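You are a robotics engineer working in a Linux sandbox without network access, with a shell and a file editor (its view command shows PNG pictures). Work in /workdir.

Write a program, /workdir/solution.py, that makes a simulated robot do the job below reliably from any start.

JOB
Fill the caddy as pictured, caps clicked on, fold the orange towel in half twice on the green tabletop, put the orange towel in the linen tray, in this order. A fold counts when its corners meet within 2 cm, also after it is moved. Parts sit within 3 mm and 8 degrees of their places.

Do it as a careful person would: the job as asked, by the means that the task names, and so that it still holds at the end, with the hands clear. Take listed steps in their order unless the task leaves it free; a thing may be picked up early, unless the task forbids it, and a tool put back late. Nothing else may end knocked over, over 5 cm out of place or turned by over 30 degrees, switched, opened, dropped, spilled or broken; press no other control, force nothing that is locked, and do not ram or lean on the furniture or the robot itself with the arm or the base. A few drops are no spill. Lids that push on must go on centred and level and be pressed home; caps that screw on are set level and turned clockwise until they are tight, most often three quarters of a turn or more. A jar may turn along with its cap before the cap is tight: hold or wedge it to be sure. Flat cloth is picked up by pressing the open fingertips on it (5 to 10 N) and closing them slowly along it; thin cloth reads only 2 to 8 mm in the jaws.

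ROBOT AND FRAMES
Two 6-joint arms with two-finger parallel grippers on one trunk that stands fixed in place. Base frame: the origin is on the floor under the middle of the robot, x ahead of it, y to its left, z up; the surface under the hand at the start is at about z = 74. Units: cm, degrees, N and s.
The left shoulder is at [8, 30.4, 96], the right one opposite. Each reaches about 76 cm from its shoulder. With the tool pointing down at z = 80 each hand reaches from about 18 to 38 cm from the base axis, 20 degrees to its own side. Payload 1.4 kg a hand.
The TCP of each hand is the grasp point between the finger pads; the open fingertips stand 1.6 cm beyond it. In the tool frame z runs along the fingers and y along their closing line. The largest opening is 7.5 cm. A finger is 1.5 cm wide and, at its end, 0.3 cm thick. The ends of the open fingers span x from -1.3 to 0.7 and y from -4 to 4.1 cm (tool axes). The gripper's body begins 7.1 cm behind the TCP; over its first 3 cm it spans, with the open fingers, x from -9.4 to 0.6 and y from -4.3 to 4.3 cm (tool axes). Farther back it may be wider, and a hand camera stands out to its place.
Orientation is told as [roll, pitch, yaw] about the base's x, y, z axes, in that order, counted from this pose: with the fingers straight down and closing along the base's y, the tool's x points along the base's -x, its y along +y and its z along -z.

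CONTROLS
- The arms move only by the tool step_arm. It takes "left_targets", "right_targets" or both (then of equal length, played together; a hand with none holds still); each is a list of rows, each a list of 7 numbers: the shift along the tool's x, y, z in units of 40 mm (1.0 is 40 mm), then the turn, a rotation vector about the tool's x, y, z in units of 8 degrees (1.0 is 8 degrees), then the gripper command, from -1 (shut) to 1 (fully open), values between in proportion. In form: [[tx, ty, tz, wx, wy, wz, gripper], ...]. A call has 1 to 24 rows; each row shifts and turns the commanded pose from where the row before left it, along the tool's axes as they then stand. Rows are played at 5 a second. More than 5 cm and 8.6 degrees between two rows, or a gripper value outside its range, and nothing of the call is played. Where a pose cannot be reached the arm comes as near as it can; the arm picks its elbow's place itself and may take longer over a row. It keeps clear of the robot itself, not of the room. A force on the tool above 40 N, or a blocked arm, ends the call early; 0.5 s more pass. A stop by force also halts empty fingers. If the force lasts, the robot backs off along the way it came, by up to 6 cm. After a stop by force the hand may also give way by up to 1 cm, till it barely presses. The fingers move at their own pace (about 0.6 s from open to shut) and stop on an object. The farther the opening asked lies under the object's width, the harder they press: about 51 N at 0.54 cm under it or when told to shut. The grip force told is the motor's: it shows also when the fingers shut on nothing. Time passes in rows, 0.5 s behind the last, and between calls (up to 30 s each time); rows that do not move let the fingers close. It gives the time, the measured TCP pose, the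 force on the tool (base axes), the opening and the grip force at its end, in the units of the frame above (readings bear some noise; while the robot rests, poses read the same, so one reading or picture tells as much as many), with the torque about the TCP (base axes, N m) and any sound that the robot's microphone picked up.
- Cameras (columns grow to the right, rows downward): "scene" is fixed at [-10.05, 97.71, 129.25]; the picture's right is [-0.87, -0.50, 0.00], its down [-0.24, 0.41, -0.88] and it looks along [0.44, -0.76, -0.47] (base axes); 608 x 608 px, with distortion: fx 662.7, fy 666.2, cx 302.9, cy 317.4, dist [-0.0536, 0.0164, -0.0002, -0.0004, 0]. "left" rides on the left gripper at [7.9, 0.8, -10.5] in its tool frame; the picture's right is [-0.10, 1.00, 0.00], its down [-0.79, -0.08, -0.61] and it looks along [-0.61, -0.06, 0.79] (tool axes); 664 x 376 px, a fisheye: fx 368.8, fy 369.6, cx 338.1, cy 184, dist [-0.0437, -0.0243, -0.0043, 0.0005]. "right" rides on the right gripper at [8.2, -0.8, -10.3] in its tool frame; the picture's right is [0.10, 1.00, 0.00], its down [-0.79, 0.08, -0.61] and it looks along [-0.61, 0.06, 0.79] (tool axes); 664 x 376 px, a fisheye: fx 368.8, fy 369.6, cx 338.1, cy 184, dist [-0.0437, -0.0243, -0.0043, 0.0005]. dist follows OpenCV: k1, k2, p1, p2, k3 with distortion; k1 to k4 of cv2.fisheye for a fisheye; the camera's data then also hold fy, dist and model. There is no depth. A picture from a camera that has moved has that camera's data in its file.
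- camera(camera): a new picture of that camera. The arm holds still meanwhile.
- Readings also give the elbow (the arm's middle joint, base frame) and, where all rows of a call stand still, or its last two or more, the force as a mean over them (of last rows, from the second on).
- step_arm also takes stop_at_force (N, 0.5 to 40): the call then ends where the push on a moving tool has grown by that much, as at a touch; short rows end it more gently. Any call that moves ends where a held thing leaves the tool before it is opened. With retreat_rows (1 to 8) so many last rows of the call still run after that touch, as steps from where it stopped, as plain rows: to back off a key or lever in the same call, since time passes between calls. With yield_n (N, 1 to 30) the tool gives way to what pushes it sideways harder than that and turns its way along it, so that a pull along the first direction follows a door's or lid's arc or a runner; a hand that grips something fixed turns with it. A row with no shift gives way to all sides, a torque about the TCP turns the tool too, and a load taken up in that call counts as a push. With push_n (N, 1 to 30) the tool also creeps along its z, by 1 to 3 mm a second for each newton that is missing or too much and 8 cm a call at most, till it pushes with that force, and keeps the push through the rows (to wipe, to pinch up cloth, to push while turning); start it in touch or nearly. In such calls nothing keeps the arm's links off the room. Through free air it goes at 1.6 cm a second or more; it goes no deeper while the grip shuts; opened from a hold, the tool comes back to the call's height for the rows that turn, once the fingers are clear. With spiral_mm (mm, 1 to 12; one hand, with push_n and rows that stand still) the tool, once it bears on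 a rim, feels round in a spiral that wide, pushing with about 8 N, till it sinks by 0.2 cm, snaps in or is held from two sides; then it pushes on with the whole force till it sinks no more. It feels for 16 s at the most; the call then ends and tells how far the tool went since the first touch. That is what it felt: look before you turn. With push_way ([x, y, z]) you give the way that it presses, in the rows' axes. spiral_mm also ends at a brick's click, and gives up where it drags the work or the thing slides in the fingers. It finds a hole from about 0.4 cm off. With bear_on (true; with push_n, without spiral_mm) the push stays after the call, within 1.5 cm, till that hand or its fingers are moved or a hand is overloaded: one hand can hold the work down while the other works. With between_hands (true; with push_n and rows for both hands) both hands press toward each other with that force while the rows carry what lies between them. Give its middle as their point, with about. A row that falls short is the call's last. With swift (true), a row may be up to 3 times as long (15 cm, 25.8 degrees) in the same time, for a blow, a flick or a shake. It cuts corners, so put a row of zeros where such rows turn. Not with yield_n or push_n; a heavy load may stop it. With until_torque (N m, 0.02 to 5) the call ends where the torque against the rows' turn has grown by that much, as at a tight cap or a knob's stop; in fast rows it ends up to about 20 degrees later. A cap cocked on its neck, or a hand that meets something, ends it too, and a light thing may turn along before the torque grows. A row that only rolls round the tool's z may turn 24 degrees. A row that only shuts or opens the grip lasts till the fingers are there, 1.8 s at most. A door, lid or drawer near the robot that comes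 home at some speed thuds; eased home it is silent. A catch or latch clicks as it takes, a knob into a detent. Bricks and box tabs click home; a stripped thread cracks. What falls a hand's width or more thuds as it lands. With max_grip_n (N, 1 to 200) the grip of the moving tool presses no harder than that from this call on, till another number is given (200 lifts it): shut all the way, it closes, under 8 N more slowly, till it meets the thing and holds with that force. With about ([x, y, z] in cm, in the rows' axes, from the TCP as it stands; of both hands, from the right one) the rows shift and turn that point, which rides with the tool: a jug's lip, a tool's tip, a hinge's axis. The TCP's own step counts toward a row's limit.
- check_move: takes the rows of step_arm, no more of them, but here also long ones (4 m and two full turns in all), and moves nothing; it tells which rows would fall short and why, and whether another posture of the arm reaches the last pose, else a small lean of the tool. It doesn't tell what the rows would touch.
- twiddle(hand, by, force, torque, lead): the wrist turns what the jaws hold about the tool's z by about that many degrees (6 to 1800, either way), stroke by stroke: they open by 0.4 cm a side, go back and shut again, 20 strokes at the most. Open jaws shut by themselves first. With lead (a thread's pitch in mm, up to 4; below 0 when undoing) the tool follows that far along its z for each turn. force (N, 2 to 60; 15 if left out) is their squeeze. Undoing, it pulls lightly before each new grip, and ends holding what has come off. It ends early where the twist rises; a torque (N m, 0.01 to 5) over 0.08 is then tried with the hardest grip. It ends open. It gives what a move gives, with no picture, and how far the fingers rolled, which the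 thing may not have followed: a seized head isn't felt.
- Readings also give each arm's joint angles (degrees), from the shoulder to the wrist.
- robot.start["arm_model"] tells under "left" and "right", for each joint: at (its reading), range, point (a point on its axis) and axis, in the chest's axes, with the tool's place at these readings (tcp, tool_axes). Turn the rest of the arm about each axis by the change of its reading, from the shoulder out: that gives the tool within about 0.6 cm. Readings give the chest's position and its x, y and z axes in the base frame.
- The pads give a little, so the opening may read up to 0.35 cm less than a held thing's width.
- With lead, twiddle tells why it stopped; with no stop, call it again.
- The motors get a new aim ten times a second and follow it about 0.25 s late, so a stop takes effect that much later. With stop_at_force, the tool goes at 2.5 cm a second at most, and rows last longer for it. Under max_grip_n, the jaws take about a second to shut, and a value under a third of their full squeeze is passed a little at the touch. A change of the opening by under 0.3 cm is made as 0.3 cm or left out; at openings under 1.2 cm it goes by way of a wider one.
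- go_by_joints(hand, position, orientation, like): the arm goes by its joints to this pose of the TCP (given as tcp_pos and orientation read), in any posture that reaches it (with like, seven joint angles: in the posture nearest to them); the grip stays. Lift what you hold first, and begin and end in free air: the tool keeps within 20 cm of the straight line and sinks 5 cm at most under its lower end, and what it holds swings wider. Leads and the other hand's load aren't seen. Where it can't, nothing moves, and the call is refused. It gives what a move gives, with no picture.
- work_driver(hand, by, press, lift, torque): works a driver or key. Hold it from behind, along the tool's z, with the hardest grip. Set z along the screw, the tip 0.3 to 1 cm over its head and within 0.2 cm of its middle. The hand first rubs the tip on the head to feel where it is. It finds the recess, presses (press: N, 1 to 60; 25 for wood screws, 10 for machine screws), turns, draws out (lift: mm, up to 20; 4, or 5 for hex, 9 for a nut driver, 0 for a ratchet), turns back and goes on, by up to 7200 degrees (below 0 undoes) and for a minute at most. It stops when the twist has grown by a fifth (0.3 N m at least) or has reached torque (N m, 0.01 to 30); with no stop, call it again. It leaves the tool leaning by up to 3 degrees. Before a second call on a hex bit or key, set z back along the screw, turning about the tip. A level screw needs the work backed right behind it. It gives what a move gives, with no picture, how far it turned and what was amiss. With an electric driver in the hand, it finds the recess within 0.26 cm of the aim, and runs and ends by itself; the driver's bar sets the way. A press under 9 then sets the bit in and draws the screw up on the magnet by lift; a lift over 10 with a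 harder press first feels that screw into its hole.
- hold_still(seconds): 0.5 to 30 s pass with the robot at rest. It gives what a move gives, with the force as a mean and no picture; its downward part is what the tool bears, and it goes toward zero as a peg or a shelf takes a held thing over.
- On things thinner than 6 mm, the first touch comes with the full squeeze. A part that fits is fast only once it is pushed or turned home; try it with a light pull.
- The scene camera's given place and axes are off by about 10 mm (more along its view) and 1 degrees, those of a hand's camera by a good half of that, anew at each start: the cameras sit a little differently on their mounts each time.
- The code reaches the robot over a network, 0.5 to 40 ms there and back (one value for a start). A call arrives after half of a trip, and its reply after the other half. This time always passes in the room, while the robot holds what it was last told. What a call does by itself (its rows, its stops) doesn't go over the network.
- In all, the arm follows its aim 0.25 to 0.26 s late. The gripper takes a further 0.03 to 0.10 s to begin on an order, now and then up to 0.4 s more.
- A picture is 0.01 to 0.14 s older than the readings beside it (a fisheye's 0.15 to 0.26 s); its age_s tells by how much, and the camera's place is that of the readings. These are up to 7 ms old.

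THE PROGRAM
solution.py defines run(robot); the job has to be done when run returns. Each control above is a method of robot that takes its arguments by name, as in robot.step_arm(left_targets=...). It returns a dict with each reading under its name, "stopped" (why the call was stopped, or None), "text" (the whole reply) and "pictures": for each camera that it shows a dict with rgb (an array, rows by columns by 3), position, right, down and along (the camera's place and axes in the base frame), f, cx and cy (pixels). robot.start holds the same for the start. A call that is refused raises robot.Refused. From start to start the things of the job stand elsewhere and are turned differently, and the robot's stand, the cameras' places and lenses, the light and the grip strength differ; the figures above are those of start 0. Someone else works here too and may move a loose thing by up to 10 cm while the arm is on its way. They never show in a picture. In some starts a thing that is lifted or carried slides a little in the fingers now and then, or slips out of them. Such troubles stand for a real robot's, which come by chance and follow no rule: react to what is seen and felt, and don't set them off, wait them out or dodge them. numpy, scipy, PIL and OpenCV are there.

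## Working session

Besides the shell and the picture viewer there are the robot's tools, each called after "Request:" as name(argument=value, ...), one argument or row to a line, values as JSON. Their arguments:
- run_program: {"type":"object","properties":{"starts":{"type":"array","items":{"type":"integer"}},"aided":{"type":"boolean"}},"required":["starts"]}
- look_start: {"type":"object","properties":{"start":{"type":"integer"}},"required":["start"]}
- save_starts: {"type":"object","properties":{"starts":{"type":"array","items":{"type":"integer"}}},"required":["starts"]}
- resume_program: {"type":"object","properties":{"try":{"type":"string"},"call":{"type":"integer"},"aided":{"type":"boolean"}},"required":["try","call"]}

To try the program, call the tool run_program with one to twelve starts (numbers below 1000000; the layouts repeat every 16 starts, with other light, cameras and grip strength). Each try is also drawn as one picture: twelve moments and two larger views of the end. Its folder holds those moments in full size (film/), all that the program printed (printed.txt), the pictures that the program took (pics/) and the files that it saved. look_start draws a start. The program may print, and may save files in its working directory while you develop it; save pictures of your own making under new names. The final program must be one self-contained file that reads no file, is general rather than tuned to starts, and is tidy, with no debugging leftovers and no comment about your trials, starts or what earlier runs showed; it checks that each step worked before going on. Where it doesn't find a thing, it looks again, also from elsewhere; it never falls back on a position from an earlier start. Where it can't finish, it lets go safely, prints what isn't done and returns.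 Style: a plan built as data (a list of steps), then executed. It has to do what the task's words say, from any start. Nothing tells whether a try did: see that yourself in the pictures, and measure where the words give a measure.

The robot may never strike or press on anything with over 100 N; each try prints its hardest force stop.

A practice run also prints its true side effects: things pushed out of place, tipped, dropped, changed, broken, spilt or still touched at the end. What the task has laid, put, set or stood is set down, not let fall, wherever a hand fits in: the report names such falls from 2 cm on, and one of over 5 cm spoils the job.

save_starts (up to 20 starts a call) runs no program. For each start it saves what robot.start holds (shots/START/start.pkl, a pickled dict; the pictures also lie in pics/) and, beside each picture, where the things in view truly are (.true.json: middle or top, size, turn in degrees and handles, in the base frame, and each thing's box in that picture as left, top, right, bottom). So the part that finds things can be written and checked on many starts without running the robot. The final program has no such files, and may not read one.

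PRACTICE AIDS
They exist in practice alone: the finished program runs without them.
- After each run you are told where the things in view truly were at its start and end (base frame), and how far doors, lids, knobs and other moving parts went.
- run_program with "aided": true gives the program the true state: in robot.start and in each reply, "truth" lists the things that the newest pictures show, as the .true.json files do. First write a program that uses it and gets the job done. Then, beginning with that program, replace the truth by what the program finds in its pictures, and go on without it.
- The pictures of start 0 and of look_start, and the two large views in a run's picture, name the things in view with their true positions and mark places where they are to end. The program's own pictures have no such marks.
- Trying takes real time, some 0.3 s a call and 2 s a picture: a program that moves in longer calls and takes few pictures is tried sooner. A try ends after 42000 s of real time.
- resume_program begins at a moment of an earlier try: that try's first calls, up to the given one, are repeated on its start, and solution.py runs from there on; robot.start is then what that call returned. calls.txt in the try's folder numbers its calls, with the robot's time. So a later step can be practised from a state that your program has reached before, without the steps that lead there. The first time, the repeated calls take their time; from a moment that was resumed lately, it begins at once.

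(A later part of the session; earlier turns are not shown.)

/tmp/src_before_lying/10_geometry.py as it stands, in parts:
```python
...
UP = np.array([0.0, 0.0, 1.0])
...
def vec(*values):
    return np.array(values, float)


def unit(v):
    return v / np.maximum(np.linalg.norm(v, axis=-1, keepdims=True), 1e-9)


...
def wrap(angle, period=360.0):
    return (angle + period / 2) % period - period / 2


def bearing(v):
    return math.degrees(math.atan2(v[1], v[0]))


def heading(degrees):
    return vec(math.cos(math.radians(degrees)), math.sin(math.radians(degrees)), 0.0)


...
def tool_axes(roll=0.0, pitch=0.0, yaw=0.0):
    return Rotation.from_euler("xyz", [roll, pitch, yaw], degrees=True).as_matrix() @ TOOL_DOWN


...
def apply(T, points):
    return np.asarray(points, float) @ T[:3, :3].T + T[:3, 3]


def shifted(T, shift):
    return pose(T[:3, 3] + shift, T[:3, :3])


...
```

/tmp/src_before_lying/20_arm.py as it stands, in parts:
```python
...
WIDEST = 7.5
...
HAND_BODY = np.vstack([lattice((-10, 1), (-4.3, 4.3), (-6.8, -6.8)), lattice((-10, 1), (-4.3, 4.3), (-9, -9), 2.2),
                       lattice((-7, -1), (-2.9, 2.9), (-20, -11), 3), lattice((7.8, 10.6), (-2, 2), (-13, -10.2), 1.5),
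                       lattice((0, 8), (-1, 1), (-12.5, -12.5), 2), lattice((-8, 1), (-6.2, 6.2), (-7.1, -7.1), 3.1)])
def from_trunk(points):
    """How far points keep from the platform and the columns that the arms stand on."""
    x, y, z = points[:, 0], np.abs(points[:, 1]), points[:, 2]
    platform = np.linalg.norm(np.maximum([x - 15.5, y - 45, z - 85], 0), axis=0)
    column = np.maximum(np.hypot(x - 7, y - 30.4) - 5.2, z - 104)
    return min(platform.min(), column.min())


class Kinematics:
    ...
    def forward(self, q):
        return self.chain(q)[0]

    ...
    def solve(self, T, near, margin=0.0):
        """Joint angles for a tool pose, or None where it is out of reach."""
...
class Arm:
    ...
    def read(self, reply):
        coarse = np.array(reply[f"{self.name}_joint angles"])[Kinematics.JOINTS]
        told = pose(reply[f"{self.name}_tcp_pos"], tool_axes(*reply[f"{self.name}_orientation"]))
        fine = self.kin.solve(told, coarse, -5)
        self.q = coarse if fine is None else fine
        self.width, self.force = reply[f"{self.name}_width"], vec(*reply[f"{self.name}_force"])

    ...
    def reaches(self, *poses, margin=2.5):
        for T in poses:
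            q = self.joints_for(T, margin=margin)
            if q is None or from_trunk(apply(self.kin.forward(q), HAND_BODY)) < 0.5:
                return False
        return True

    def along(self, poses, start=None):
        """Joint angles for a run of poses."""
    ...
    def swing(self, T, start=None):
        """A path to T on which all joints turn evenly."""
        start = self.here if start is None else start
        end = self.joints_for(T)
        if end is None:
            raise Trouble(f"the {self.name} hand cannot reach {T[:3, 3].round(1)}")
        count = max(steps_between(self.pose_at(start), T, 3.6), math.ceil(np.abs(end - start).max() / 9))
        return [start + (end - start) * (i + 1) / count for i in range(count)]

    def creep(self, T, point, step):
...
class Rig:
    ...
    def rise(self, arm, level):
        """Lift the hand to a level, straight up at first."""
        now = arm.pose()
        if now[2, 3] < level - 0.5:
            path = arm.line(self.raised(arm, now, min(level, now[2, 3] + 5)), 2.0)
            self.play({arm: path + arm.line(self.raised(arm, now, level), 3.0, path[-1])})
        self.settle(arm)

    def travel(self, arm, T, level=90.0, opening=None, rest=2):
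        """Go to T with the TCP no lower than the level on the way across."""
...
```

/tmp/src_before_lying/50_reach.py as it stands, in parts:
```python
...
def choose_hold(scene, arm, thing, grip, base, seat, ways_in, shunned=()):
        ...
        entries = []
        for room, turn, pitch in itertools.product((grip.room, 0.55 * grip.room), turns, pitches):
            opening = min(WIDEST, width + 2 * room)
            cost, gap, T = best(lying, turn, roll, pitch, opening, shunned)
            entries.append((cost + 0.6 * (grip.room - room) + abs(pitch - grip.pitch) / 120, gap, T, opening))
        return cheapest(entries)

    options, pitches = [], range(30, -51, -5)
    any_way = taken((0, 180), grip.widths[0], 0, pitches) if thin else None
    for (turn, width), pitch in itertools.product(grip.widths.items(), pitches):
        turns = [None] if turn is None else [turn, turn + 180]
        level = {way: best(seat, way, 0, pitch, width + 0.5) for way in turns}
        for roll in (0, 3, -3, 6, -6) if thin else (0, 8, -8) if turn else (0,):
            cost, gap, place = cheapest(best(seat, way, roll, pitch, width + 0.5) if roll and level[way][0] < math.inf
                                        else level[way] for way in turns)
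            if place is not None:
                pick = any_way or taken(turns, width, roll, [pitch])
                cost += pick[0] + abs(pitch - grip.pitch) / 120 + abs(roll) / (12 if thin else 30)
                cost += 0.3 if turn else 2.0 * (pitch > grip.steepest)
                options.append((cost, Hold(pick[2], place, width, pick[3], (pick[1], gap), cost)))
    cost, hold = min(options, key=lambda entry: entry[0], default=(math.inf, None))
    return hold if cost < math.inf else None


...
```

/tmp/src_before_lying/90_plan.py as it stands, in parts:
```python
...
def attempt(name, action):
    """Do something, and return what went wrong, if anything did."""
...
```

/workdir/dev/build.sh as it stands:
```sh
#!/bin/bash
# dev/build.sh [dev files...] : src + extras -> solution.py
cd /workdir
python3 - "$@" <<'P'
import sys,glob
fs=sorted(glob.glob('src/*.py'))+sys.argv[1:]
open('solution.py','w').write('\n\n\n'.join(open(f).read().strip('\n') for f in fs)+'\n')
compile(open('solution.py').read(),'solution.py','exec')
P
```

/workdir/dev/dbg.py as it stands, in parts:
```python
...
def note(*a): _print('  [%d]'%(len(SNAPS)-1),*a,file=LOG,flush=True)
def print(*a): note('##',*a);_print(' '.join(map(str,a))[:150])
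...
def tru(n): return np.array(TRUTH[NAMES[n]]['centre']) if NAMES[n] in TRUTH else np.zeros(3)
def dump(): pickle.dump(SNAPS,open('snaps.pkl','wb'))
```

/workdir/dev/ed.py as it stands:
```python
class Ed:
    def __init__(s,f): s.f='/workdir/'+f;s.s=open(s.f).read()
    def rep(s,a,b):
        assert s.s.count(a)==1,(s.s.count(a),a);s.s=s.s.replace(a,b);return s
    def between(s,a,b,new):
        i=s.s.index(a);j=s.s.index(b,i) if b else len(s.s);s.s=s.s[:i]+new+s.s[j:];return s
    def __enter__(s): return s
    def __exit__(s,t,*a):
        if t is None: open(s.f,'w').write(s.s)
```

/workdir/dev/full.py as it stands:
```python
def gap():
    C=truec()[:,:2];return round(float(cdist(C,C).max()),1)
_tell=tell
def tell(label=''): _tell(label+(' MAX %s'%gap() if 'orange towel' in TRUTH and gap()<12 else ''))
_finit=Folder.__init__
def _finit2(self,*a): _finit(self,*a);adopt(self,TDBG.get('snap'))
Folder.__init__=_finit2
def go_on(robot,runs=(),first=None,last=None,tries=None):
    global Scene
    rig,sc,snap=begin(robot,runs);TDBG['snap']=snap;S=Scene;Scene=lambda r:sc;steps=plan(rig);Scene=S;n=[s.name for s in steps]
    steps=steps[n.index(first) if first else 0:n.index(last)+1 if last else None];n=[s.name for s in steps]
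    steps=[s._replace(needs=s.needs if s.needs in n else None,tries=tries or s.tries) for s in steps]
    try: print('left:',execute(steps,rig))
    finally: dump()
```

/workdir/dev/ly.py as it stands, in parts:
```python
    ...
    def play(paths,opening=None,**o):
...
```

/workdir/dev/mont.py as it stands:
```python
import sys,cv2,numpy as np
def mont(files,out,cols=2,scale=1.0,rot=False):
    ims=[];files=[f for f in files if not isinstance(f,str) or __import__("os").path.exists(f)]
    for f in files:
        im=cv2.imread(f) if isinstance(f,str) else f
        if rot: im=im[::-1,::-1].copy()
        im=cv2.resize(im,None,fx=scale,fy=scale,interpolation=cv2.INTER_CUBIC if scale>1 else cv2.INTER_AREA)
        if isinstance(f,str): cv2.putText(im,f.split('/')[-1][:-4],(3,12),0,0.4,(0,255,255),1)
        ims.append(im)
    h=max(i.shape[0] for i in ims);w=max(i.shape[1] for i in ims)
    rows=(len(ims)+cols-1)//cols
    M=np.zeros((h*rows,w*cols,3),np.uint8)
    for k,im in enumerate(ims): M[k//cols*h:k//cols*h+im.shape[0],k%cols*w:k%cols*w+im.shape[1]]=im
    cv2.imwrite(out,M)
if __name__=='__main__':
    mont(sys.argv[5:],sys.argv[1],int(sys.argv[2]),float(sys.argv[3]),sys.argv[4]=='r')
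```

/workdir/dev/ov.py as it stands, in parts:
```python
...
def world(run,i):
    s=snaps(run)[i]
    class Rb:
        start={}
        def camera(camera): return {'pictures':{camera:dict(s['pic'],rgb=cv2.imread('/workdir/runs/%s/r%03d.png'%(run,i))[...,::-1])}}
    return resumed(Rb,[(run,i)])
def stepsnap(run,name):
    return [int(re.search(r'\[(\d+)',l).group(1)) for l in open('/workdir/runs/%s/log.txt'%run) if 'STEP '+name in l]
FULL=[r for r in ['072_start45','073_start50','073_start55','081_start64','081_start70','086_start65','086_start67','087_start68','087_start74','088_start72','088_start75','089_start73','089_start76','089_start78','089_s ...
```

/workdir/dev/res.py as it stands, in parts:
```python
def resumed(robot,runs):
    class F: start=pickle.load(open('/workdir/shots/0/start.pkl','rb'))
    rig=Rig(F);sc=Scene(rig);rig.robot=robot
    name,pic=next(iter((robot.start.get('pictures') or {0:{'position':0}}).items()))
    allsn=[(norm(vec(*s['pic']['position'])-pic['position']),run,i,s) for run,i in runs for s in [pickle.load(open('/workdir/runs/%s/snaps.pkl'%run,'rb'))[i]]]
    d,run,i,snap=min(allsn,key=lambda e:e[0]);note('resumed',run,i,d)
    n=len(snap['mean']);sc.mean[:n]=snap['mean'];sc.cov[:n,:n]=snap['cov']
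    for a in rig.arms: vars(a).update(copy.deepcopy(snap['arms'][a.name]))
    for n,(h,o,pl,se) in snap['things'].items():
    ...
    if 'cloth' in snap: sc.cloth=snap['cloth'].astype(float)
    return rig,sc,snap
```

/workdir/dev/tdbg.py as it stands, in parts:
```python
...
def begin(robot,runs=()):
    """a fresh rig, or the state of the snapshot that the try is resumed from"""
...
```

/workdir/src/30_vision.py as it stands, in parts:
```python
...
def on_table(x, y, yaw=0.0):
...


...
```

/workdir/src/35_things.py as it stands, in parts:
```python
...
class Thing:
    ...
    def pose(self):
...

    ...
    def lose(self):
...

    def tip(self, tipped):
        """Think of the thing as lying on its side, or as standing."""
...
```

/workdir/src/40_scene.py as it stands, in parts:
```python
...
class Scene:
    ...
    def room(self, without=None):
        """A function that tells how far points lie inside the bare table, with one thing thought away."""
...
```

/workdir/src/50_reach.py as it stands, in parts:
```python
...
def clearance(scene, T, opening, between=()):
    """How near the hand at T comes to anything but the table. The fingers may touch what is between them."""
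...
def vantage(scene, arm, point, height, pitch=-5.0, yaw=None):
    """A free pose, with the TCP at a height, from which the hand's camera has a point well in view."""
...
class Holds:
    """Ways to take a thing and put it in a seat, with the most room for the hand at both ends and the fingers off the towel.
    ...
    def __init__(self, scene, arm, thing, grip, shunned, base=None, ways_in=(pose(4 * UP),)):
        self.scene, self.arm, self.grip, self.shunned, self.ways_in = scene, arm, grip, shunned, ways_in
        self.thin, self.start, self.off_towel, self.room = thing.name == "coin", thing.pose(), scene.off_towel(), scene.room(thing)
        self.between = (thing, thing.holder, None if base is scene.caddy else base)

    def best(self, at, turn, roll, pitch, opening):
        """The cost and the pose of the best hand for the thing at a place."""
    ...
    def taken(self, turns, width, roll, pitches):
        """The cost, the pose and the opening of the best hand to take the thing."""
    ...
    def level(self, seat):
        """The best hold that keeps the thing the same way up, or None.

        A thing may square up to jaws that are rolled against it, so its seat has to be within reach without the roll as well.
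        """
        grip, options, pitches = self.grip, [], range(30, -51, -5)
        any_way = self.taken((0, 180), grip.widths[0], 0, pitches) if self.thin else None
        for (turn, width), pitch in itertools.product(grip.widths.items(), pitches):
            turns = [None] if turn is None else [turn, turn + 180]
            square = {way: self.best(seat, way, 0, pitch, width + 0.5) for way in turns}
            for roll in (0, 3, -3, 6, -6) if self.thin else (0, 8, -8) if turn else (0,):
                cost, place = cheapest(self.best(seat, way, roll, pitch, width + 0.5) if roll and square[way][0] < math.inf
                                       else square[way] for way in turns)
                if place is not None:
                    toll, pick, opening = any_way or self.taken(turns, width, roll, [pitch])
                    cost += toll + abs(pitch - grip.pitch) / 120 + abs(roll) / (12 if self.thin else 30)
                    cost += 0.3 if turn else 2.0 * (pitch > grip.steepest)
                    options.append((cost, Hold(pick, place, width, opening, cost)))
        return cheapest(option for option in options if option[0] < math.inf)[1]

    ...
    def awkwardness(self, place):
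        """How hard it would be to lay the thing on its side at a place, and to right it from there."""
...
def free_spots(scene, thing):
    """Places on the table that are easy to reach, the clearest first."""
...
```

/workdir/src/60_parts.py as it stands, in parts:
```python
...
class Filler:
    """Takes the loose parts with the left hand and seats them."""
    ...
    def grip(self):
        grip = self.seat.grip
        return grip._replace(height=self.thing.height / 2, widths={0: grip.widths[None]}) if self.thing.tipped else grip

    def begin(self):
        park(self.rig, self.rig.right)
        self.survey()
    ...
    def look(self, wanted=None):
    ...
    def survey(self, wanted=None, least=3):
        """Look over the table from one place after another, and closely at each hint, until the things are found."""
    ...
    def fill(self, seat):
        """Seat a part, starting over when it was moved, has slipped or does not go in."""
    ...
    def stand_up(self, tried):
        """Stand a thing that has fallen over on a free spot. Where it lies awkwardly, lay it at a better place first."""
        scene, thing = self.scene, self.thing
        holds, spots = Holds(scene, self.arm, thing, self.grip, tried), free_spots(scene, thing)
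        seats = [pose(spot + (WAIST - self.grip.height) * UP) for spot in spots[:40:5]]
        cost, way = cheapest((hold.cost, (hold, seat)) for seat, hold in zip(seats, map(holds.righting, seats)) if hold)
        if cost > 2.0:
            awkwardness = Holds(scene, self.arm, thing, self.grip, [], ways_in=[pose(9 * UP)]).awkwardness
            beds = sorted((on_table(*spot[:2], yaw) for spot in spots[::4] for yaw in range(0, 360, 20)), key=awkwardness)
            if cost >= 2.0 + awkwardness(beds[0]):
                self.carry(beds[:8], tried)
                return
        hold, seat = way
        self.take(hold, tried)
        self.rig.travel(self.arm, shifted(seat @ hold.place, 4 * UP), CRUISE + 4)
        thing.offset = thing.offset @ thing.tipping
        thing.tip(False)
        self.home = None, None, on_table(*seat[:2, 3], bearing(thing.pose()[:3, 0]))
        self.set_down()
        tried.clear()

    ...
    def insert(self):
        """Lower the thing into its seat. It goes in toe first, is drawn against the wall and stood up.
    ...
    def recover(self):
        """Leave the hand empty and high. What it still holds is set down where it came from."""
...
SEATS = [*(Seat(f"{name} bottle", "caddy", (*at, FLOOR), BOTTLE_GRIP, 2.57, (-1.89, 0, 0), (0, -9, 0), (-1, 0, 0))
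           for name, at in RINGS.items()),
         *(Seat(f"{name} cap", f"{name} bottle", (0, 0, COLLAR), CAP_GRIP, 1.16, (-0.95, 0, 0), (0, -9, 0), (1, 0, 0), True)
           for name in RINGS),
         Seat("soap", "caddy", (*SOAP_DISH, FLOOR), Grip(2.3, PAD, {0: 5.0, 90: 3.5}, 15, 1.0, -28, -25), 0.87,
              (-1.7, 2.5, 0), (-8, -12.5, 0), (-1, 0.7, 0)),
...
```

```bash
cd /workdir && grep -c ASTRAY runs/08*/log.txt runs/09*/log.txt | grep -v ":0"; cat > /tmp/d.py <<'E'
exec(open('/workdir/dev/ov.py').read())
for k,spot in ((35,(38,50,20)),(3,(38,10,0)),(0,(32,20,-40))):
    run=FULL[k%len(FULL)];name=['blue bottle','green bottle','pink bottle','mug'][k//len(FULL)%4]
    rig,sc,snap=world(run,stepsnap(run,'seat the '+name)[0]+1);F=Filler(rig,sc);t=sc.things[name];arm=rig.left
    F.seat=[s for s in SEATS if s.thing==name][0];F.thing,F.base=t,sc.caddy;t.tip(True)
    for add in (0,180):
        t.spot[:]=vec(*spot)+(0,0,add);H=Holds(sc,arm,t,F.grip,[])
        print(k,add,[round(H.taken([0 if p>0 else 180],3.8,0,[p])[0],1) for p in (40,35,30,25,-30,-35,-40,-45,-50)],H.awkwardness(on_table(*t.spot)))
    for s in free_spots(sc,t)[:40:5]: print('  ',s,[round(H.best(pose(s+3.6*UP),None,0,p,4.3)[0],1) for p in (-50,-55,-60,-65,60,55,50,45,40)])
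E
python3 /tmp/d.py
```

```text
runs/081_start70/log.txt:1
runs/086_start67/log.txt:1
runs/087_start68/log.txt:1
runs/088_start72/log.txt:1
runs/089_start76/log.txt:3
runs/089_start78/log.txt:1
runs/089_start79/log.txt:1
runs/092_start80/log.txt:5
runs/092_start81/log.txt:1
runs/092_start83/log.txt:3
runs/093_start84/log.txt:1
runs/093_start94/log.txt:3
35 0 [inf, inf, inf, inf, inf, inf, inf, inf, inf] inf
35 180 [inf, inf, inf, inf, 0.2, 0.2, 0.3, 0.3, 2.2] 0.005363309558831588
   [38. 50. 74.] [0.0, 0.0, 0.2, 3.3, 2.7, 0.9, 0.6, 0.6, 0.4]
   [34. 48. 74.] [0.1, 0.1, 0.2, 3.3, 2.7, 0.8, 0.6, 0.5, 0.4]
   [32. 48. 74.] [0.2, 0.2, 0.3, 3.4, 2.6, 0.8, 0.5, 0.5, 0.3]
   [32. 44. 74.] [0.2, 0.2, 0.5, 3.5, 2.6, 0.7, 0.5, 0.4, 0.4]
   [40. 50. 74.] [0.0, 0.0, 0.2, 3.3, 2.7, 0.9, 0.6, 0.6, 0.4]
   [32. 38. 74.] [0.3, 0.3, 0.5, 3.5, 2.7, 0.9, 0.7, 0.7, 0.4]
   [34. 40. 74.] [0.1, 0.1, 0.4, 3.4, 2.6, 0.9, 0.7, 0.7, 0.5]
   [32. 34. 74.] [0.3, 0.3, 0.5, 3.5, 2.5, 0.9, 0.7, 0.5, 0.4]
3 0 [inf, inf, inf, 0.4, inf, inf, inf, inf, inf] inf
3 180 [inf, inf, inf, inf, 0.3, 0.3, 0.4, 0.5, 2.4] 0.22067488421566114
   [38. 10. 74.] [0.1, 0.1, 0.3, 3.3, 2.7, 0.9, 0.6, 0.4, 0.4]
   [36. 12. 74.] [0.1, 0.1, 0.2, 3.3, 2.7, 0.8, 0.6, 0.5, 0.5]
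   [42. 12. 74.] [0.2, 0.2, 0.4, 3.4, 2.5, 0.8, 0.6, 0.5, 0.5]
   [32. 14. 74.] [0.2, 0.2, 0.4, 3.5, 2.6, 0.7, 0.5, 0.5, 0.4]
   [32. 28. 74.] [0.4, 0.4, 0.5, 3.5, 2.4, 0.6, 0.4, 0.4, 0.0]
   [32. 26. 74.] [0.4, 0.4, 0.5, 3.5, 2.4, 0.6, 0.4, 0.4, 0.1]
   [32. 24. 74.] [0.3, 0.5, 0.5, 3.5, 2.4, 0.6, 0.5, 0.5, 0.5]
   [32. 38. 74.] [0.3, 0.3, 0.6, 3.5, 2.4, 0.7, 0.5, 0.3, 0.1]
0 0 [inf, inf, inf, inf, inf, inf, inf, inf, inf] inf
0 180 [inf, inf, inf, inf, 0.3, 0.4, 0.4, 0.5, 2.4] 0.35754462797876474
   [30. 18. 74.] [0.3, 0.3, 0.5, 3.6, 2.5, 0.7, 0.6, 0.5, 0.2]
   [34. 18. 74.] [0.1, 0.1, 0.4, 3.4, 2.7, 0.8, 0.7, 0.4, 0.3]
   [36. 18. 74.] [0.0, 0.0, 0.2, 3.3, 3.3, 1.2, 0.6, 0.4, 0.4]
   [38. 18. 74.] [0.0, 0.0, 0.2, 3.3, 3.6, 1.0, 0.7, 0.4, 0.3]
   [42. 42. 74.] [0.0, 0.1, 0.3, 3.3, 2.5, 0.7, 0.5, 0.5, 0.5]
   [36. 16. 74.] [0.2, 0.2, 0.4, 3.3, 2.6, 0.8, 0.7, 0.6, 0.6]
   [42. 44. 74.] [0.0, 0.0, 0.2, 3.3, 2.5, 0.7, 0.5, 0.5, 0.4]
   [42. 20. 74.] [0.0, 0.1, 0.4, 3.3, 2.5, 0.7, 0.5, 0.5, 0.5]
```

```bash
cd /workdir && python3 - <<'E'
import sys;sys.path.insert(0,'dev')
from ed import Ed
with Ed('src/50_reach.py') as e:
    e.rep('''            turns = [None] if turn is None else [turn, turn + 180]
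''','''            turns = [turn, turn + 180] if self.thing.period == 180 else [turn]
''')
    e.rep('''if self.thin else (0, 8, -8) if turn else (0,)''','''if thin else (0, 8, -8) if turn == 90 else (0,)''')
    e.rep('''0.3 if turn else''','''0.3 if turn == 90 else''')
    e.rep('''(12 if self.thin else 30)''','''(12 if thin else 30)''')
    e.rep('''pitches) if self.thin else None''','''pitches) if thin else None''')
    e.rep('''        grip, options, pitches = self.grip, [], range(30, -51, -5)''','''        grip, thin, options, pitches = self.grip, self.thing.name == "coin", [], range(30, -51, -5)''')
    e.rep('''self.thin, self.start, self.off_towel, self.room = thing.name == "coin", thing.pose()''','''self.thing, self.start, self.off_towel, self.room = thing, thing.pose()''')
with Ed('src/60_parts.py') as e:
    e.rep('''        grip = self.seat.grip
        return grip._replace(height=self.thing.height / 2, widths={0: grip.widths[None]}) if self.thing.tipped else grip
''','''        grip = self.seat.grip
        if self.thing.tipped:
            return grip._replace(height=self.thing.height / 2, widths=dict.fromkeys((0, 180), grip.widths[None]))
        return grip
''')
    e.rep('pose(9 * UP)','pose(7 * UP)')
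E
for f in runs/08*/log.txt runs/09*/log.txt; do awk -v f=$f '/STEP/{s=$0} /ASTRAY/{print f, substr(s,index(s,"STEP")), substr($0,1,230)}' $f; done; time python3 dev/ly.py 0 3 4 7 15 27 35 37 61 2>&1 | cut -c1-260
```

```text
runs/081_start70/log.txt STEP seat the soap   [72 c217] ASTRAY ["left hand out of reach, approached as far as the arm can: row 6 (row 6: the arm would meet the robot's body; short by 0.3 cm and 0.0 degrees)"] [array([ 0.74,  2.38,  1.92, -4.76,  0.62,  1.06])]
runs/086_start67/log.txt STEP seat the brush   [98 c290] ASTRAY ["left hand out of reach, approached as far as the arm can: row 2 (row 2: the arm would meet the robot's body; short by 0.4 cm and 0.0 degrees)"] [array([-0.87,  2.42,  1.79, -4.96,  0.57, -0.58])]
runs/087_start68/log.txt STEP seat the brush   [64 c183] ASTRAY [] [array([  2.46,   9.59, -21.87,  26.48,   5.8 ,  -0.06])]
runs/088_start72/log.txt STEP spread the towel   [288 c1312] ASTRAY ["right hand out of reach, approached as far as the arm can: row 1 (row 1: the arm can't take that pose from this posture; short by 0.6 cm and 2.0 degrees)"] [array([-84.82,  -7.24, 103.62, -23.73,   0.03, -85
runs/089_start76/log.txt STEP seat the green bottle   [11 c33] ASTRAY ["left hand out of reach, approached as far as the arm can: row 4 (row 4: the arm would meet the robot's body; short by 0.2 cm and 6.0 degrees)"] [array([ -4.85,   3.97,  -2.32,  -1.1 , -11.16, -72.38])]
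runs/089_start76/log.txt STEP seat the green bottle   [11 c33] ASTRAY ["left hand out of reach, approached as far as the arm can: row 1 (row 1: the arm would meet the robot's body; short by 0.3 cm and 6.0 degrees)"] [array([ -5.11,   3.93,  -2.35,  -0.39, -11.84, -77.65])]
runs/089_start76/log.txt STEP put the coin holder back   [158 c567] ASTRAY [] [array([ 27.02,  19.66, -11.3 ,  -6.52,   4.88,  26.1 ])]
runs/089_start78/log.txt STEP seat the blue bottle   [6 c20] ASTRAY ["left hand out of reach, approached as far as the arm can: row 6 (row 6: the arm would meet the robot's body; short by 0.5 cm and 0.0 degrees)"] [array([-0.31,  1.13,  1.17, -2.05, -0.43,  0.29])]
runs/089_start79/log.txt STEP spread the towel   [169 c636] ASTRAY ["left hand out of reach, approached as far as the arm can: row 2 (row 2: the arm would meet the robot's body; short by 0.8 cm and 1.0 degrees)"] [array([ 0.56,  3.44,  1.22, -0.33,  0.47,  0.24])]
runs/092_start80/log.txt STEP seat the soap   [57 c170] ASTRAY [] [array([ 21.27,  12.73,  10.71, -27.18,   9.38,  18.38])]
runs/092_start80/log.txt STEP spread the towel   [234 c1018] ASTRAY ["left hand out of reach, approached as far as the arm can: row 1 (row 1: the arm would meet the robot's body; short by 0.5 cm and 1.0 degrees)"] [array([-0.32,  2.67,  1.27,  0.64,  1.58,  0.48])]
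runs/092_start80/log.txt STEP spread the towel   [239 c1041] ASTRAY ["left hand out of reach, approached as far as the arm can: row 1 (row 1: the arm would meet the robot's body; short by 1.3 cm and 2.0 degrees)"] [array([ 1.15,  2.48,  2.35,  0.49,  1.23, -1.15])]
runs/092_start80/log.txt STEP spread the towel   [243 c1059] ASTRAY ["left hand out of reach, approached as far as the arm can: row 13 (row 13: the arm would meet the robot's body; short by 0.4 cm and 6.0 degrees)"] [array([ -3.16,  15.4 ,  -5.16, -11.01,  -0.97,  10.04])]
runs/092_start80/log.txt STEP spread the towel   [247 c1076] ASTRAY ["left hand out of reach, approached as far as the arm can: row 13 (row 13: the arm would meet the robot's body; short by 0.4 cm and 6.0 degrees)"] [array([ -3.77,  15.15,  -4.89, -11.52,  -1.61,   9.12])]
runs/092_start81/log.txt STEP seat the blue cap   [27 c80] ASTRAY ["left hand out of reach, approached as far as the arm can: row 8 (row 8: the arm would meet the robot's body; short by 1.5 cm and 0.0 degrees)"] [array([-0.15,  3.69,  1.79, -5.02,  0.12, -0.12])]
runs/092_start83/log.txt STEP seat the soap   [72 c217] ASTRAY ["left hand out of reach, approached as far as the arm can: row 7 (row 7: the arm would meet the robot's body; short by 0.4 cm and 0.0 degrees)"] [array([-0.03,  2.14,  1.79, -4.75, -0.49, -0.14])]
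runs/092_start83/log.txt STEP seat the brush   [82 c247] ASTRAY ["left hand out of reach, approached as far as the arm can: row 3 (row 3: the arm would meet the robot's body; short by 0.7 cm and 0.0 degrees)"] [array([ 0.19,  2.13,  0.5 , -2.32, -0.43,  0.31])]
runs/092_start83/log.txt STEP spread the towel   [176 c619] ASTRAY ["left hand out of reach, approached as far as the arm can: row 2 (row 2: the arm would meet the robot's body; short by 1.0 cm and 2.0 degrees)"] [array([ 0.32,  3.8 ,  1.89, -0.42,  0.82, -0.54])]
runs/093_start84/log.txt STEP seat the blue cap   [33 c95] ASTRAY ["left hand out of reach, approached as far as the arm can: row 1 (row 1: the arm can't take that pose from this posture; short by 0.0 cm and 3.0 degrees)"] [array([-0.14, -1.64,  0.04, -1.59, -0.27,  0.39])]
runs/093_start94/log.txt STEP seat the soap   [54 c163] ASTRAY ["left hand out of reach, approached as far as the arm can: row 1 (row 1: the arm would meet the robot's body; short by 0.5 cm and 1.0 degrees)"] [array([ 0.75,  6.3 ,  2.19, -8.62,  1.05,  0.74])]
runs/093_start94/log.txt STEP seat the soap   [56 c171] ASTRAY ["left hand out of reach, approached as far as the arm can: row 1 (row 1: the arm would meet the robot's body; short by 0.6 cm and 1.0 degrees)"] [array([ 0.78,  6.71,  1.58, -8.69,  1.1 ,  0.73])]
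runs/093_start94/log.txt STEP seat the soap   [56 c171] ASTRAY ["left hand out of reach, approached as far as the arm can: row 6 (row 6: the arm would meet the robot's body; short by 0.3 cm and 5.0 degrees)"] [array([ -7.2 ,   2.79,  -2.7 ,   7.1 , -15.87, -64.57])]
37 HIT -2.0 [20.56 28.24 90.24] [ 0.42 -8.11 15.21] ['carry', 'take', 'take', 'travel']
37 HIT -3.2 [20.67 28.35 90.26] [ 0.4  -7.7   9.02] ['carry', 'take', 'take', 'travel']
37 HIT -3.9 [20.83 28.46 90.28] [ 0.3  -7.39  2.83] ['carry', 'take', 'take', 'travel']
37 HIT -3.5 [21.04 28.58 90.28] [ 0.16 -7.18 -3.35] ['carry', 'take', 'take', 'travel']
37 HIT -3.3 [21.3  28.69 90.28] [-0.02 -7.09 -9.53] ['carry', 'take', 'take', 'travel']
37 HIT -3.1 [21.6  28.79 90.27] [ -0.21  -7.1  -15.7 ] ['carry', 'take', 'take', 'travel']
37 HIT -2.5 [21.96 28.88 90.25] [ -0.38  -7.24 -21.87] ['carry', 'take', 'take', 'travel']
37 HIT -1.2 [22.36 28.94 90.23] [ -0.52  -7.48 -28.05] ['carry', 'take', 'take', 'travel']
0 blue bottle [40. 61. 49.] ok worst [1.8 2.4] 9s take c0.9 [-10.  49.] | put [ -10. -120.] [30.  20.  73.9] tilt 0 | take c1.1 [  35. -120.] | put [-55. -10.] [36.  18.  73.9] tilt 0
3 blue bottle [21. 62. 61.] ok worst [1.4 3.3] 9s take c0.9 [-10.  61.] | put [ -10. -140.] [36.  10.  73.9] tilt 0 | take c1.1 [-45.  40.] | put [45. 40.] [38.  10.  73.9] tilt 0
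4 blue bottle [ 29.  23. -69.] ok worst [1.2 1.6] 7s take c1.3 [  5. 111.] | put [ 5. -0.] [40.  46.  73.9] tilt 0 | take c0.7 [-45.   0.] | put [45. 30.] [30.  30.  73.9] tilt 0
7 blue bottle [33. 21. 45.] ok worst [0.2 0.7] 7s take c3.9 [   5. -135.] | put [  5. 120.] [40.  30.  73.9] tilt 0 | take c0.8 [ 35. -60.] | put [-55.  -0.] [42.  22.  73.8] tilt 0
15 blue bottle [44. 51. 69.] ok worst [1.6 3.1] 7s take c1.1 [ 5. 69.] | put [   5. -100.] [36.  12.  73.9] tilt 0 | take c0.9 [  35. -100.] | put [-55. -20.] [36.  10.  73.9] tilt 0
27 green bottle [38. 40. 71.] ok worst [0.7 0.3] 7s take c1.7 [  10. -109.] | put [10. 40.] [36.  42.  73.9] tilt 0 | take c0.7 [-40.  40.] | put [ 50. -30.] [30.  38.  73.9] tilt 0
35 green bottle [ 37.  43. -58.] ok worst [1.9 3.3] 8s take c0.8 [ -5. 122.] | put [-5. 20.] [38.  50.  73.9] tilt 0 | take c0.7 [-40.  20.] | put [50. 90.] [32.  44.  73.8] tilt 0
37 green bottle [ 29.  24. -59.] ok worst [-3.9 -0.2] 8s take c0.9 [-10. -59.] | put [-10.  20.] [34.  12.  73.9] tilt 0 | take c0.7 [35. 20.] | put [-55. -20.] [38.  14.  73.9] tilt 0
61 mug [ 50.  36. -24.] ok worst [-0.4  1.7] 7s take c4.4 [-15. -24.] | put [-15.   0.] [30.  30.  73.8] tilt 0 | take c0.5 [35.  0.] | put [-52.  10.] [36.  40.  73.8] tilt 0
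real	0m36.565s
user	1m12.060s
sys	0m0.235s
```

```bash
cd /workdir && grep -n "swing(" src/*.py; python3 - <<'E'
import sys;sys.path.insert(0,'dev')
from ed import Ed
with Ed('src/20_arm.py') as e:
    e.rep('''        """A path to T on which all joints turn evenly."""''','''        """A path to T on which all joints turn evenly, bowed outward where it passes the trunk."""''')
    e.rep('''        return [start + (end - start) * (i + 1) / count for i in range(count)]
''','''        return [self.off_trunk(start + (end - start) * i / count) for i in range(1, count)] + [end]

    def off_trunk(self, q):
        T = self.kin.forward(q)
        shifts = np.outer(np.arange(0, 7, 0.5), unit((T[:3, 3] - self.kin.points[0]) * (1, 1, 0)))
        free = (self.kin.solve(shifted(T, shift), q) for shift in shifts if from_trunk(apply(T, HAND_BODY) + shift) > 0.5)
        return next((joints for joints in free if joints is not None), q)
''')
E
time python3 dev/ly.py 37 2 2>&1 | cut -c1-260; cat dev/tdbg.py | head -40
```

```text
src/20_arm.py:168:    def swing(self, T, start=None):
src/20_arm.py:337:        path += arm.swing(over, path[-1] if path else None)
37 green bottle [ 29.  24. -59.] ok worst [ 0.5 -0.2] 8s take c0.9 [-10. -59.] | put [-10.  20.] [34.  12.  73.9] tilt 0 | take c0.7 [35. 20.] | put [-55. -20.] [38.  14.  73.9] tilt 0
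2 blue bottle [ 31.  31. -86.] ok worst [1.4 2. ] 9s take c0.9 [-10.  94.] | put [-10.  20.] [42.  10.  73.8] tilt 0 | take c1.0 [-45.  20.] | put [45. 50.] [42.  10.  73.9] tilt 0
TDBG={'n':0,'k':0,'obj':None}
class Counted:
    def __init__(s,robot): s.r=robot
    def __getattr__(s,name):
        f=getattr(s.r,name)
        if name in('start','Refused'): return f
        def g(**k):
            TDBG['n']+=1;r=f(**k)
            for t in r.get('truth') or []: TRUTH[t['name']]=t
            return r
        return g
_snapshot=snapshot
def snapshot(sc):
    d=_snapshot(sc);d['call']=TDBG['n']+1;o=TDBG['obj']
    if o is not None:
        d['state']={k:copy.deepcopy({a.name:x and tuple(x) for a,x in v.items()} if k=='taken' else v) for k,v in vars(o).items() if k not in('rig','scene','hands','left','right','arms','poor_folds')}
    return d
def note(*a): _print('  [%d c%d]'%(len(SNAPS)-1,SNAPS[-1]['call'] if SNAPS else 0),*a,file=LOG,flush=True)
def truec(): return np.array(TRUTH['orange towel']['own_corners'])
def tell(label=''):
    t=TRUTH.get('orange towel');rig=TDBG['rig'];f=lambda v:' '.join('%.1f'%x for x in v)
    hands=['L',f(tip_of(rig.left)),rig.left.width,'R',f(tip_of(rig.right)),rig.right.width]
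    if t is None: return note(label,*hands)
    C=truec();note(label,' | '.join(map(f,C)),'sides',f(np.linalg.norm(C-np.roll(C,-1,0),axis=1)),'open',t['lies_open'],*hands)
def shot(label=''):
    r=TDBG['rig'].robot.camera(camera='scene');cv2.imwrite('s%03d.png'%TDBG['k'],np.asarray(r['pictures']['scene']['rgb'])[...,::-1]);tell('s%d %s'%(TDBG['k'],label));TDBG['k']+=1
def begin(robot,runs=()):
    """a fresh rig, or the state of the snapshot that the try is resumed from"""
    if len(robot.start.get('pictures') or ())>1:
        rig=Rig(Counted(robot));TDBG['rig']=rig;return rig,Scene(rig),None
    if not robot.start.get('pictures'):
        rig,sc,snap=resumed(robot,[RESUME[:2]]);rig.robot=Counted(robot);TDBG['rig']=rig;TDBG['n']=RESUME[2]
        for a in rig.arms: a.read(robot.start);a.restart(a.q);a.adrift=True;a.opening=a.width
        for a in rig.arms: rig.rise(a,a.pose()[2,3]+3)
        for t in snap['truth']: TRUTH[t['name']]=t
        return rig,sc,snap
    name,pic=next(iter(robot.start['pictures'].items()))
    def unlike(run,i): return np.abs(cv2.imread('/workdir/runs/%s/r%03d.png'%(run,i))[...,::-1].astype(float)-pic['rgb']).mean()
    close=[(run,i) for run in runs for i,s in enumerate(pickle.load(open('/workdir/runs/%s/snaps.pkl'%run,'rb'))) if norm(vec(*s['pic']['position'])-pic['position'])<0.3]
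    rig,sc,snap=resumed(robot,[min(close,key=lambda e:unlike(*e))]);rig.robot=Counted(robot);TDBG['rig']=rig;TDBG['n']=snap.get('call',0)
real	0m10.147s
user	0m18.118s
sys	0m0.140s
```

```bash
cd /workdir && cat > dev/_run.py <<'E'
def run(robot):
    rig,sc,snap=begin(robot);F=Filler(rig,sc);arm=rig.left;rng=np.random.default_rng(int(abs(arm.q[0])*1000))
    try:
        F.begin()
        for name in ('blue bottle','green bottle','mug','pink bottle'):
            t=sc.things[name];F.survey([t],0);p=t.pose()[:3,3]
            rig.travel(arm,vantage(sc,arm,p+3*UP,92),92,WIDEST);F.look(t);p=t.pose()[:3,3];room=sc.room(t)
            for _ in range(300):
                d=heading(rng.uniform(0,360));R=tool_axes(0,-10,wrap(bearing(d),180));way=[pose(p+s*d+(t.height-0.2)*UP,R) for s in np.linspace(-5.5,3,12)]
                if arm.reaches(*way) and min(clearance(sc,T,1,(t,)) for T in way)>0.7 and room(np.array([p+s*d for s in range(13)])).min()>2.5: break
            note('PUSH',name,p,round(bearing(d)));rig.travel(arm,way[0],92,1.3);rig.play({arm:arm.along(way)});rig.rise(arm,92)
            if rng.random()<.6: t.lose()
            attempt(name,lambda:F.fill([s for s in SEATS if s.thing==name][0])) and F.recover()
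            note('END',name,tru(name))
    finally: dump()
_su=Filler.stand_up
def _su2(self,tried):
    note('stand_up',self.thing.spot,tru(self.thing.name));_su(self,tried);note('stood',self.thing.tipped,self.thing.spot,tru(self.thing.name))
Filler.stand_up=_su2
E
cp dev/_run.py dev/tip_test.py; dev/build.sh dev/dbg.py dev/res.py dev/tdbg.py dev/full.py dev/_run.py
```

```text
(no output)
```

Request:
run_program(
  starts=[0,5,7,13],
  aided=true,
)

```text
start 0: the program crashed; ended at 145 s after 81 calls; force stops 0; side effects: none; picture: runs/097_start0/film.png
truly, at the start (base frame, cm): shampoo bottle middle [19.2, 56.8, 79.1], turned -134.0 degrees; shower gel bottle middle [36.9, 20.3, 79.1], turned 151.0 degrees; conditioner bottle middle [21.8, 31.2, 79.1], turned 36.0 degrees; tooth mug middle [19.0, 41.0, 77.5], turned -3.0 degrees; guest soap middle [34.1, 50.4, 75.1], turned -88.0 degrees; small nail brush middle [27.1, 49.6, 75.2], turned 32.0 degrees; shower coin middle [28.3, 24.3, 75.8], turned -100.0 degrees; blue bottle cap middle [29.1, 12.2, 75.0], turned 49.0 degrees; green bottle cap middle [44.3, 18.5, 75.0], turned 83.0 degrees; pink bottle cap middle [27.5, 37.0, 75.0], turned 96.0 degrees; orange towel middle [40.3, -12.3, 76.0], its own corners [[39.9, -6.4, 74.2], [48.2, -20.5, 74.3], [40.5, -25.2, 75.0], [33.3, 2.5, 74.3]], 26% lying open; green tabletop top [47.0, -1.0, 74.0], turned 90.0 degrees; kit basket top [37.0, -36.2, 74.4], turned -98.0 degrees; linen tray middle [37.0, -36.2, 76.2], turned -98.0 degrees; token holder middle [28.5, 24.2, 74.7], turned -100.0 degrees; shower caddy middle [45.0, 36.5, 75.7], turned -90.0 degrees
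truly, at the end (base frame, cm): shampoo bottle middle [48.2, 43.7, 79.9], turned -159.0 degrees; shower gel bottle middle [38.8, 14.6, 75.9], turned -163.0 degrees; conditioner bottle middle [21.8, 31.2, 79.1], turned 36.0 degrees; tooth mug middle [19.0, 41.0, 77.5], turned -3.0 degrees; guest soap middle [34.1, 50.4, 75.1], turned -88.0 degrees; small nail brush middle [27.1, 49.6, 75.2], turned 32.0 degrees; shower coin middle [28.3, 24.3, 75.8], turned -100.0 degrees; blue bottle cap middle [29.1, 12.2, 75.0], turned 49.0 degrees; green bottle cap middle [44.3, 18.5, 75.0], turned 83.0 degrees; pink bottle cap middle [27.5, 37.0, 75.0], turned 96.0 degrees; orange towel middle [40.3, -12.3, 76.0], its own corners [[39.9, -6.4, 74.2], [48.2, -20.5, 74.3], [40.5, -25.2, 75.0], [33.3, 2.5, 74.3]], 26% lying open; green tabletop top [47.0, -1.0, 74.0], turned 90.0 degrees; kit basket top [37.0, -36.2, 74.4], turned -98.0 degrees; linen tray middle [37.0, -36.2, 76.2], turned -98.0 degrees; token holder middle [28.5, 24.2, 74.7], turned -100.0 degrees; shower caddy middle [45.0, 36.5, 75.7], turned -90.0 degrees
blue bottle: it has been moved
green bottle: the green bottle is not to be found
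Traceback (most recent call last):
  File "solution.py", line 2989, in run
    note('PUSH',name,p,round(bearing(d)));rig.travel(arm,way[0],92,1.3);rig.play({arm:arm.along(way)});rig.rise(arm,92)
                                          ~~~~~~~~~~^^^^^^^^^^^^^^^^^^^
  File "solution.py", line 483, in travel
    self.play({arm: path}, opening, rest=rest)
    ~~~~~~~~~^^^^^^^^^^^^^^^^^^^^^^^^^^^^^^^^^
  File "solution.py", line 438, in play
    self.send(rows, **options)
    ~~~~~~~~~^^^^^^^^^^^^^^^^^
  File "solution.py", line 421, in send
    raise Stopped(reply["stopped"] or "the arm did not follow")
<run_path>.Stopped: the arm did not follow

start 5: the program ran to its end; ended at 322 s after 166 calls; force stops 0; side effects: none; picture: runs/097_start5/film.png
truly, at the start (base frame, cm): shampoo bottle middle [40.8, 48.7, 79.1], turned -102.0 degrees; shower gel bottle middle [39.7, 38.6, 79.1], turned -61.0 degrees; conditioner bottle middle [42.8, 18.5, 79.1], turned 176.0 degrees; tooth mug middle [32.6, 51.9, 77.5], turned 15.0 degrees; guest soap middle [33.6, 62.7, 75.1], turned -150.0 degrees; small nail brush middle [26.9, 22.4, 75.2], turned -50.0 degrees; shower coin middle [42.4, 28.9, 75.8], turned -113.0 degrees; blue bottle cap middle [49.3, 56.6, 75.0], turned 50.0 degrees; green bottle cap middle [35.4, 31.1, 75.0], turned 165.0 degrees; pink bottle cap middle [29.6, 39.9, 75.0], turned 172.0 degrees; orange towel middle [50.1, -6.4, 76.1], its own corners [[49.3, -0.8, 74.2], [58.5, -14.3, 74.3], [51.1, -19.2, 75.3], [43.6, 4.9, 74.3]], 26% lying open; green tabletop top [57.0, 4.0, 74.0], turned 90.0 degrees; kit basket top [39.9, -37.8, 74.4], turned -92.0 degrees; token holder middle [42.6, 28.8, 74.7], turned -113.0 degrees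; linen tray middle [39.9, -37.8, 76.2], turned -92.0 degrees
truly, at the end (base frame, cm): shampoo bottle middle [58.1, 48.7, 79.9], turned -125.0 degrees; shower gel bottle middle [58.2, 42.6, 79.9], turned -69.0 degrees; conditioner bottle middle [43.2, 12.1, 75.9], turned -176.0 degrees; tooth mug middle [51.8, 49.3, 78.3], turned 5.0 degrees; guest soap middle [33.6, 62.7, 75.1], turned -150.0 degrees; small nail brush middle [26.9, 22.4, 75.2], turned -50.0 degrees; shower coin middle [42.4, 28.9, 75.8], turned -113.0 degrees; blue bottle cap middle [49.3, 56.6, 75.0], turned 50.0 degrees; green bottle cap middle [35.4, 31.1, 75.0], turned 165.0 degrees; pink bottle cap middle [29.6, 39.9, 75.0], turned 172.0 degrees; orange towel middle [50.1, -6.4, 76.1], its own corners [[49.3, -0.8, 74.2], [58.5, -14.3, 74.3], [51.1, -19.2, 75.3], [43.6, 4.9, 74.3]], 26% lying open; green tabletop top [57.0, 4.0, 74.0], turned 90.0 degrees; kit basket top [39.9, -37.8, 74.4], turned -92.0 degrees; linen tray middle [39.9, -37.8, 76.2], turned -92.0 degrees; token holder middle [42.6, 28.8, 74.7], turned -113.0 degrees
pink bottle: it does not show where it was
pink bottle: the pink bottle is not to be found

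start 7: the program ran to its end; ended at 348 s after 160 calls; force stops 0; side effects: none; picture: runs/097_start7/film.png
truly, at the start (base frame, cm): shampoo bottle middle [31.9, 37.2, 79.1], turned 161.0 degrees; shower gel bottle middle [33.5, 44.5, 79.1], turned -62.0 degrees; conditioner bottle middle [42.3, 34.4, 79.1], turned -65.0 degrees; tooth mug middle [36.8, 25.3, 77.5], turned 148.0 degrees; guest soap middle [44.3, 19.5, 75.1], turned 107.0 degrees; small nail brush middle [47.6, 43.2, 75.2], turned -40.0 degrees; shower coin middle [50.4, 5.8, 75.8], turned -66.0 degrees; blue bottle cap middle [35.0, 15.4, 75.0], turned -60.0 degrees; green bottle cap middle [50.1, 35.2, 75.0], turned 43.0 degrees; pink bottle cap middle [52.5, -0.1, 75.0], turned -100.0 degrees; orange towel middle [54.8, -13.9, 76.1], its own corners [[54.0, -8.1, 74.2], [63.0, -21.8, 74.3], [55.5, -26.9, 75.0], [47.4, -3.0, 74.3]], 25% lying open; green tabletop top [62.0, -11.0, 74.0], turned 90.0 degrees; kit basket top [47.6, -45.5, 74.4], turned -89.0 degrees; token holder middle [50.6, 5.9, 74.7], turned -66.0 degrees; shower caddy middle [60.0, 26.5, 75.7], turned -90.0 degrees
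truly, at the end (base frame, cm): shampoo bottle middle [63.0, 33.8, 79.9], turned 120.0 degrees; shower gel bottle middle [39.0, 47.0, 75.9], turned -65.0 degrees; conditioner bottle middle [63.1, 21.4, 79.9], turned -54.0 degrees; tooth mug middle [56.7, 34.3, 78.3], turned 145.0 degrees; guest soap middle [44.3, 19.5, 75.1], turned 107.0 degrees; small nail brush middle [47.6, 43.2, 75.2], turned -40.0 degrees; shower coin middle [50.4, 5.8, 75.8], turned -66.0 degrees; blue bottle cap middle [35.0, 15.4, 75.0], turned -60.0 degrees; green bottle cap middle [50.1, 35.2, 75.0], turned 43.0 degrees; pink bottle cap middle [52.5, -0.1, 75.0], turned -100.0 degrees; orange towel middle [54.8, -13.9, 76.1], its own corners [[54.0, -8.1, 74.2], [63.0, -21.8, 74.3], [55.5, -26.9, 75.0], [47.4, -3.0, 74.3]], 25% lying open; green tabletop top [62.0, -11.0, 74.0], turned 90.0 degrees; kit basket top [47.6, -45.5, 74.4], turned -89.0 degrees; shower caddy middle [59.8, 26.5, 75.7], turned -89.0 degrees; token holder middle [50.6, 5.9, 74.7], turned -66.0 degrees; leaflet middle [79.3, 25.2, 87.3], turned -89.0 degrees
green bottle: it does not show where it was
green bottle: it does not show where it was
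green bottle: the hand has no room to take it
green bottle: the hand has no room to take it
green bottle: the hand has no room to take it
green bottle: the hand has no room to take it
green bottle: the hand has no room to take it
green bottle: the hand has no room to take it
green bottle: the hand has no room to take it
green bottle: the hand has no room to take it
green bottle: the hand has no room to take it
green bottle: the hand has no room to take it
green bottle: the green bottle would not go into its place
pink bottle: it does not show where it was
pink bottle: it does not show where it was

start 13: the program crashed; ended at 163 s after 89 calls; force stops 0; side effects: none; picture: runs/097_start13/film.png
truly, at the start (base frame, cm): shampoo bottle middle [37.0, 59.0, 79.1], turned 76.0 degrees; shower gel bottle middle [47.1, 9.5, 79.1], turned -134.0 degrees; conditioner bottle middle [37.0, 51.1, 79.1], turned -163.0 degrees; tooth mug middle [36.3, 10.5, 77.5], turned -70.0 degrees; guest soap middle [37.2, 33.3, 75.1], turned -106.0 degrees; small nail brush middle [45.2, 51.9, 75.2], turned -83.0 degrees; shower coin middle [38.3, 24.5, 75.8], turned -57.0 degrees; blue bottle cap middle [26.8, 36.3, 75.0], turned -127.0 degrees; green bottle cap middle [29.9, 29.5, 75.0], turned 172.0 degrees; pink bottle cap middle [33.9, 45.2, 75.0], turned -31.0 degrees; orange towel middle [49.5, -11.0, 76.0], its own corners [[45.7, -6.5, 74.2], [60.5, -13.2, 74.3], [57.0, -21.7, 74.6], [37.1, -4.6, 74.3]], 26% lying open; green tabletop top [57.0, -1.0, 74.0], turned 90.0 degrees; kit basket top [43.4, -33.0, 74.4], turned -92.0 degrees; token holder middle [38.5, 24.6, 74.7], turned -57.0 degrees; shower caddy middle [55.0, 36.5, 75.7], turned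 -90.0 degrees; linen tray middle [43.4, -33.0, 76.2], turned -92.0 degrees
truly, at the end (base frame, cm): shampoo bottle middle [58.1, 43.7, 79.9], turned -160.0 degrees; shower gel bottle middle [51.1, 8.0, 79.1], turned -136.0 degrees; conditioner bottle middle [37.0, 51.1, 79.1], turned -163.0 degrees; tooth mug middle [36.3, 10.5, 77.5], turned -70.0 degrees; guest soap middle [37.2, 33.3, 75.1], turned -106.0 degrees; small nail brush middle [45.2, 51.9, 75.2], turned -83.0 degrees; shower coin middle [38.3, 24.5, 75.8], turned -57.0 degrees; blue bottle cap middle [26.8, 36.3, 75.0], turned -127.0 degrees; green bottle cap middle [29.9, 29.5, 75.0], turned 172.0 degrees; pink bottle cap middle [33.9, 45.2, 75.0], turned -31.0 degrees; orange towel middle [49.5, -11.0, 76.0], its own corners [[45.7, -6.5, 74.2], [60.5, -13.2, 74.3], [57.0, -21.7, 74.6], [37.1, -4.6, 74.3]], 26% lying open; green tabletop top [57.0, -1.0, 74.0], turned 90.0 degrees; kit basket top [43.4, -33.0, 74.4], turned -92.0 degrees; token holder middle [38.5, 24.6, 74.7], turned -57.0 degrees; linen tray middle [43.4, -33.0, 76.2], turned -92.0 degrees; shower caddy middle [54.9, 36.5, 75.7], turned -90.0 degrees
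blue bottle: it does not show where it was
blue bottle: it does not show where it was
blue bottle: it does not show where it was
Traceback (most recent call last):
  File "solution.py", line 2989, in run
    note('PUSH',name,p,round(bearing(d)));rig.travel(arm,way[0],92,1.3);rig.play({arm:arm.along(way)});rig.rise(arm,92)
                                                                                                       ~~~~~~~~^^^^^^^^
  File "solution.py", line 469, in rise
    self.play({arm: path + arm.line(self.raised(arm, now, level), 3.0, path[-1])})
    ~~~~~~~~~^^^^^^^^^^^^^^^^^^^^^^^^^^^^^^^^^^^^^^^^^^^^^^^^^^^^^^^^^^^^^^^^^^^^^
  File "solution.py", line 438, in play
    self.send(rows, **options)
    ~~~~~~~~~^^^^^^^^^^^^^^^^^
  File "solution.py", line 421, in send
    raise Stopped(reply["stopped"] or "the arm did not follow")
<run_path>.Stopped: stopped in row 3 (left hand): the held thing left the tool; the commanded pose is now the measured one
```

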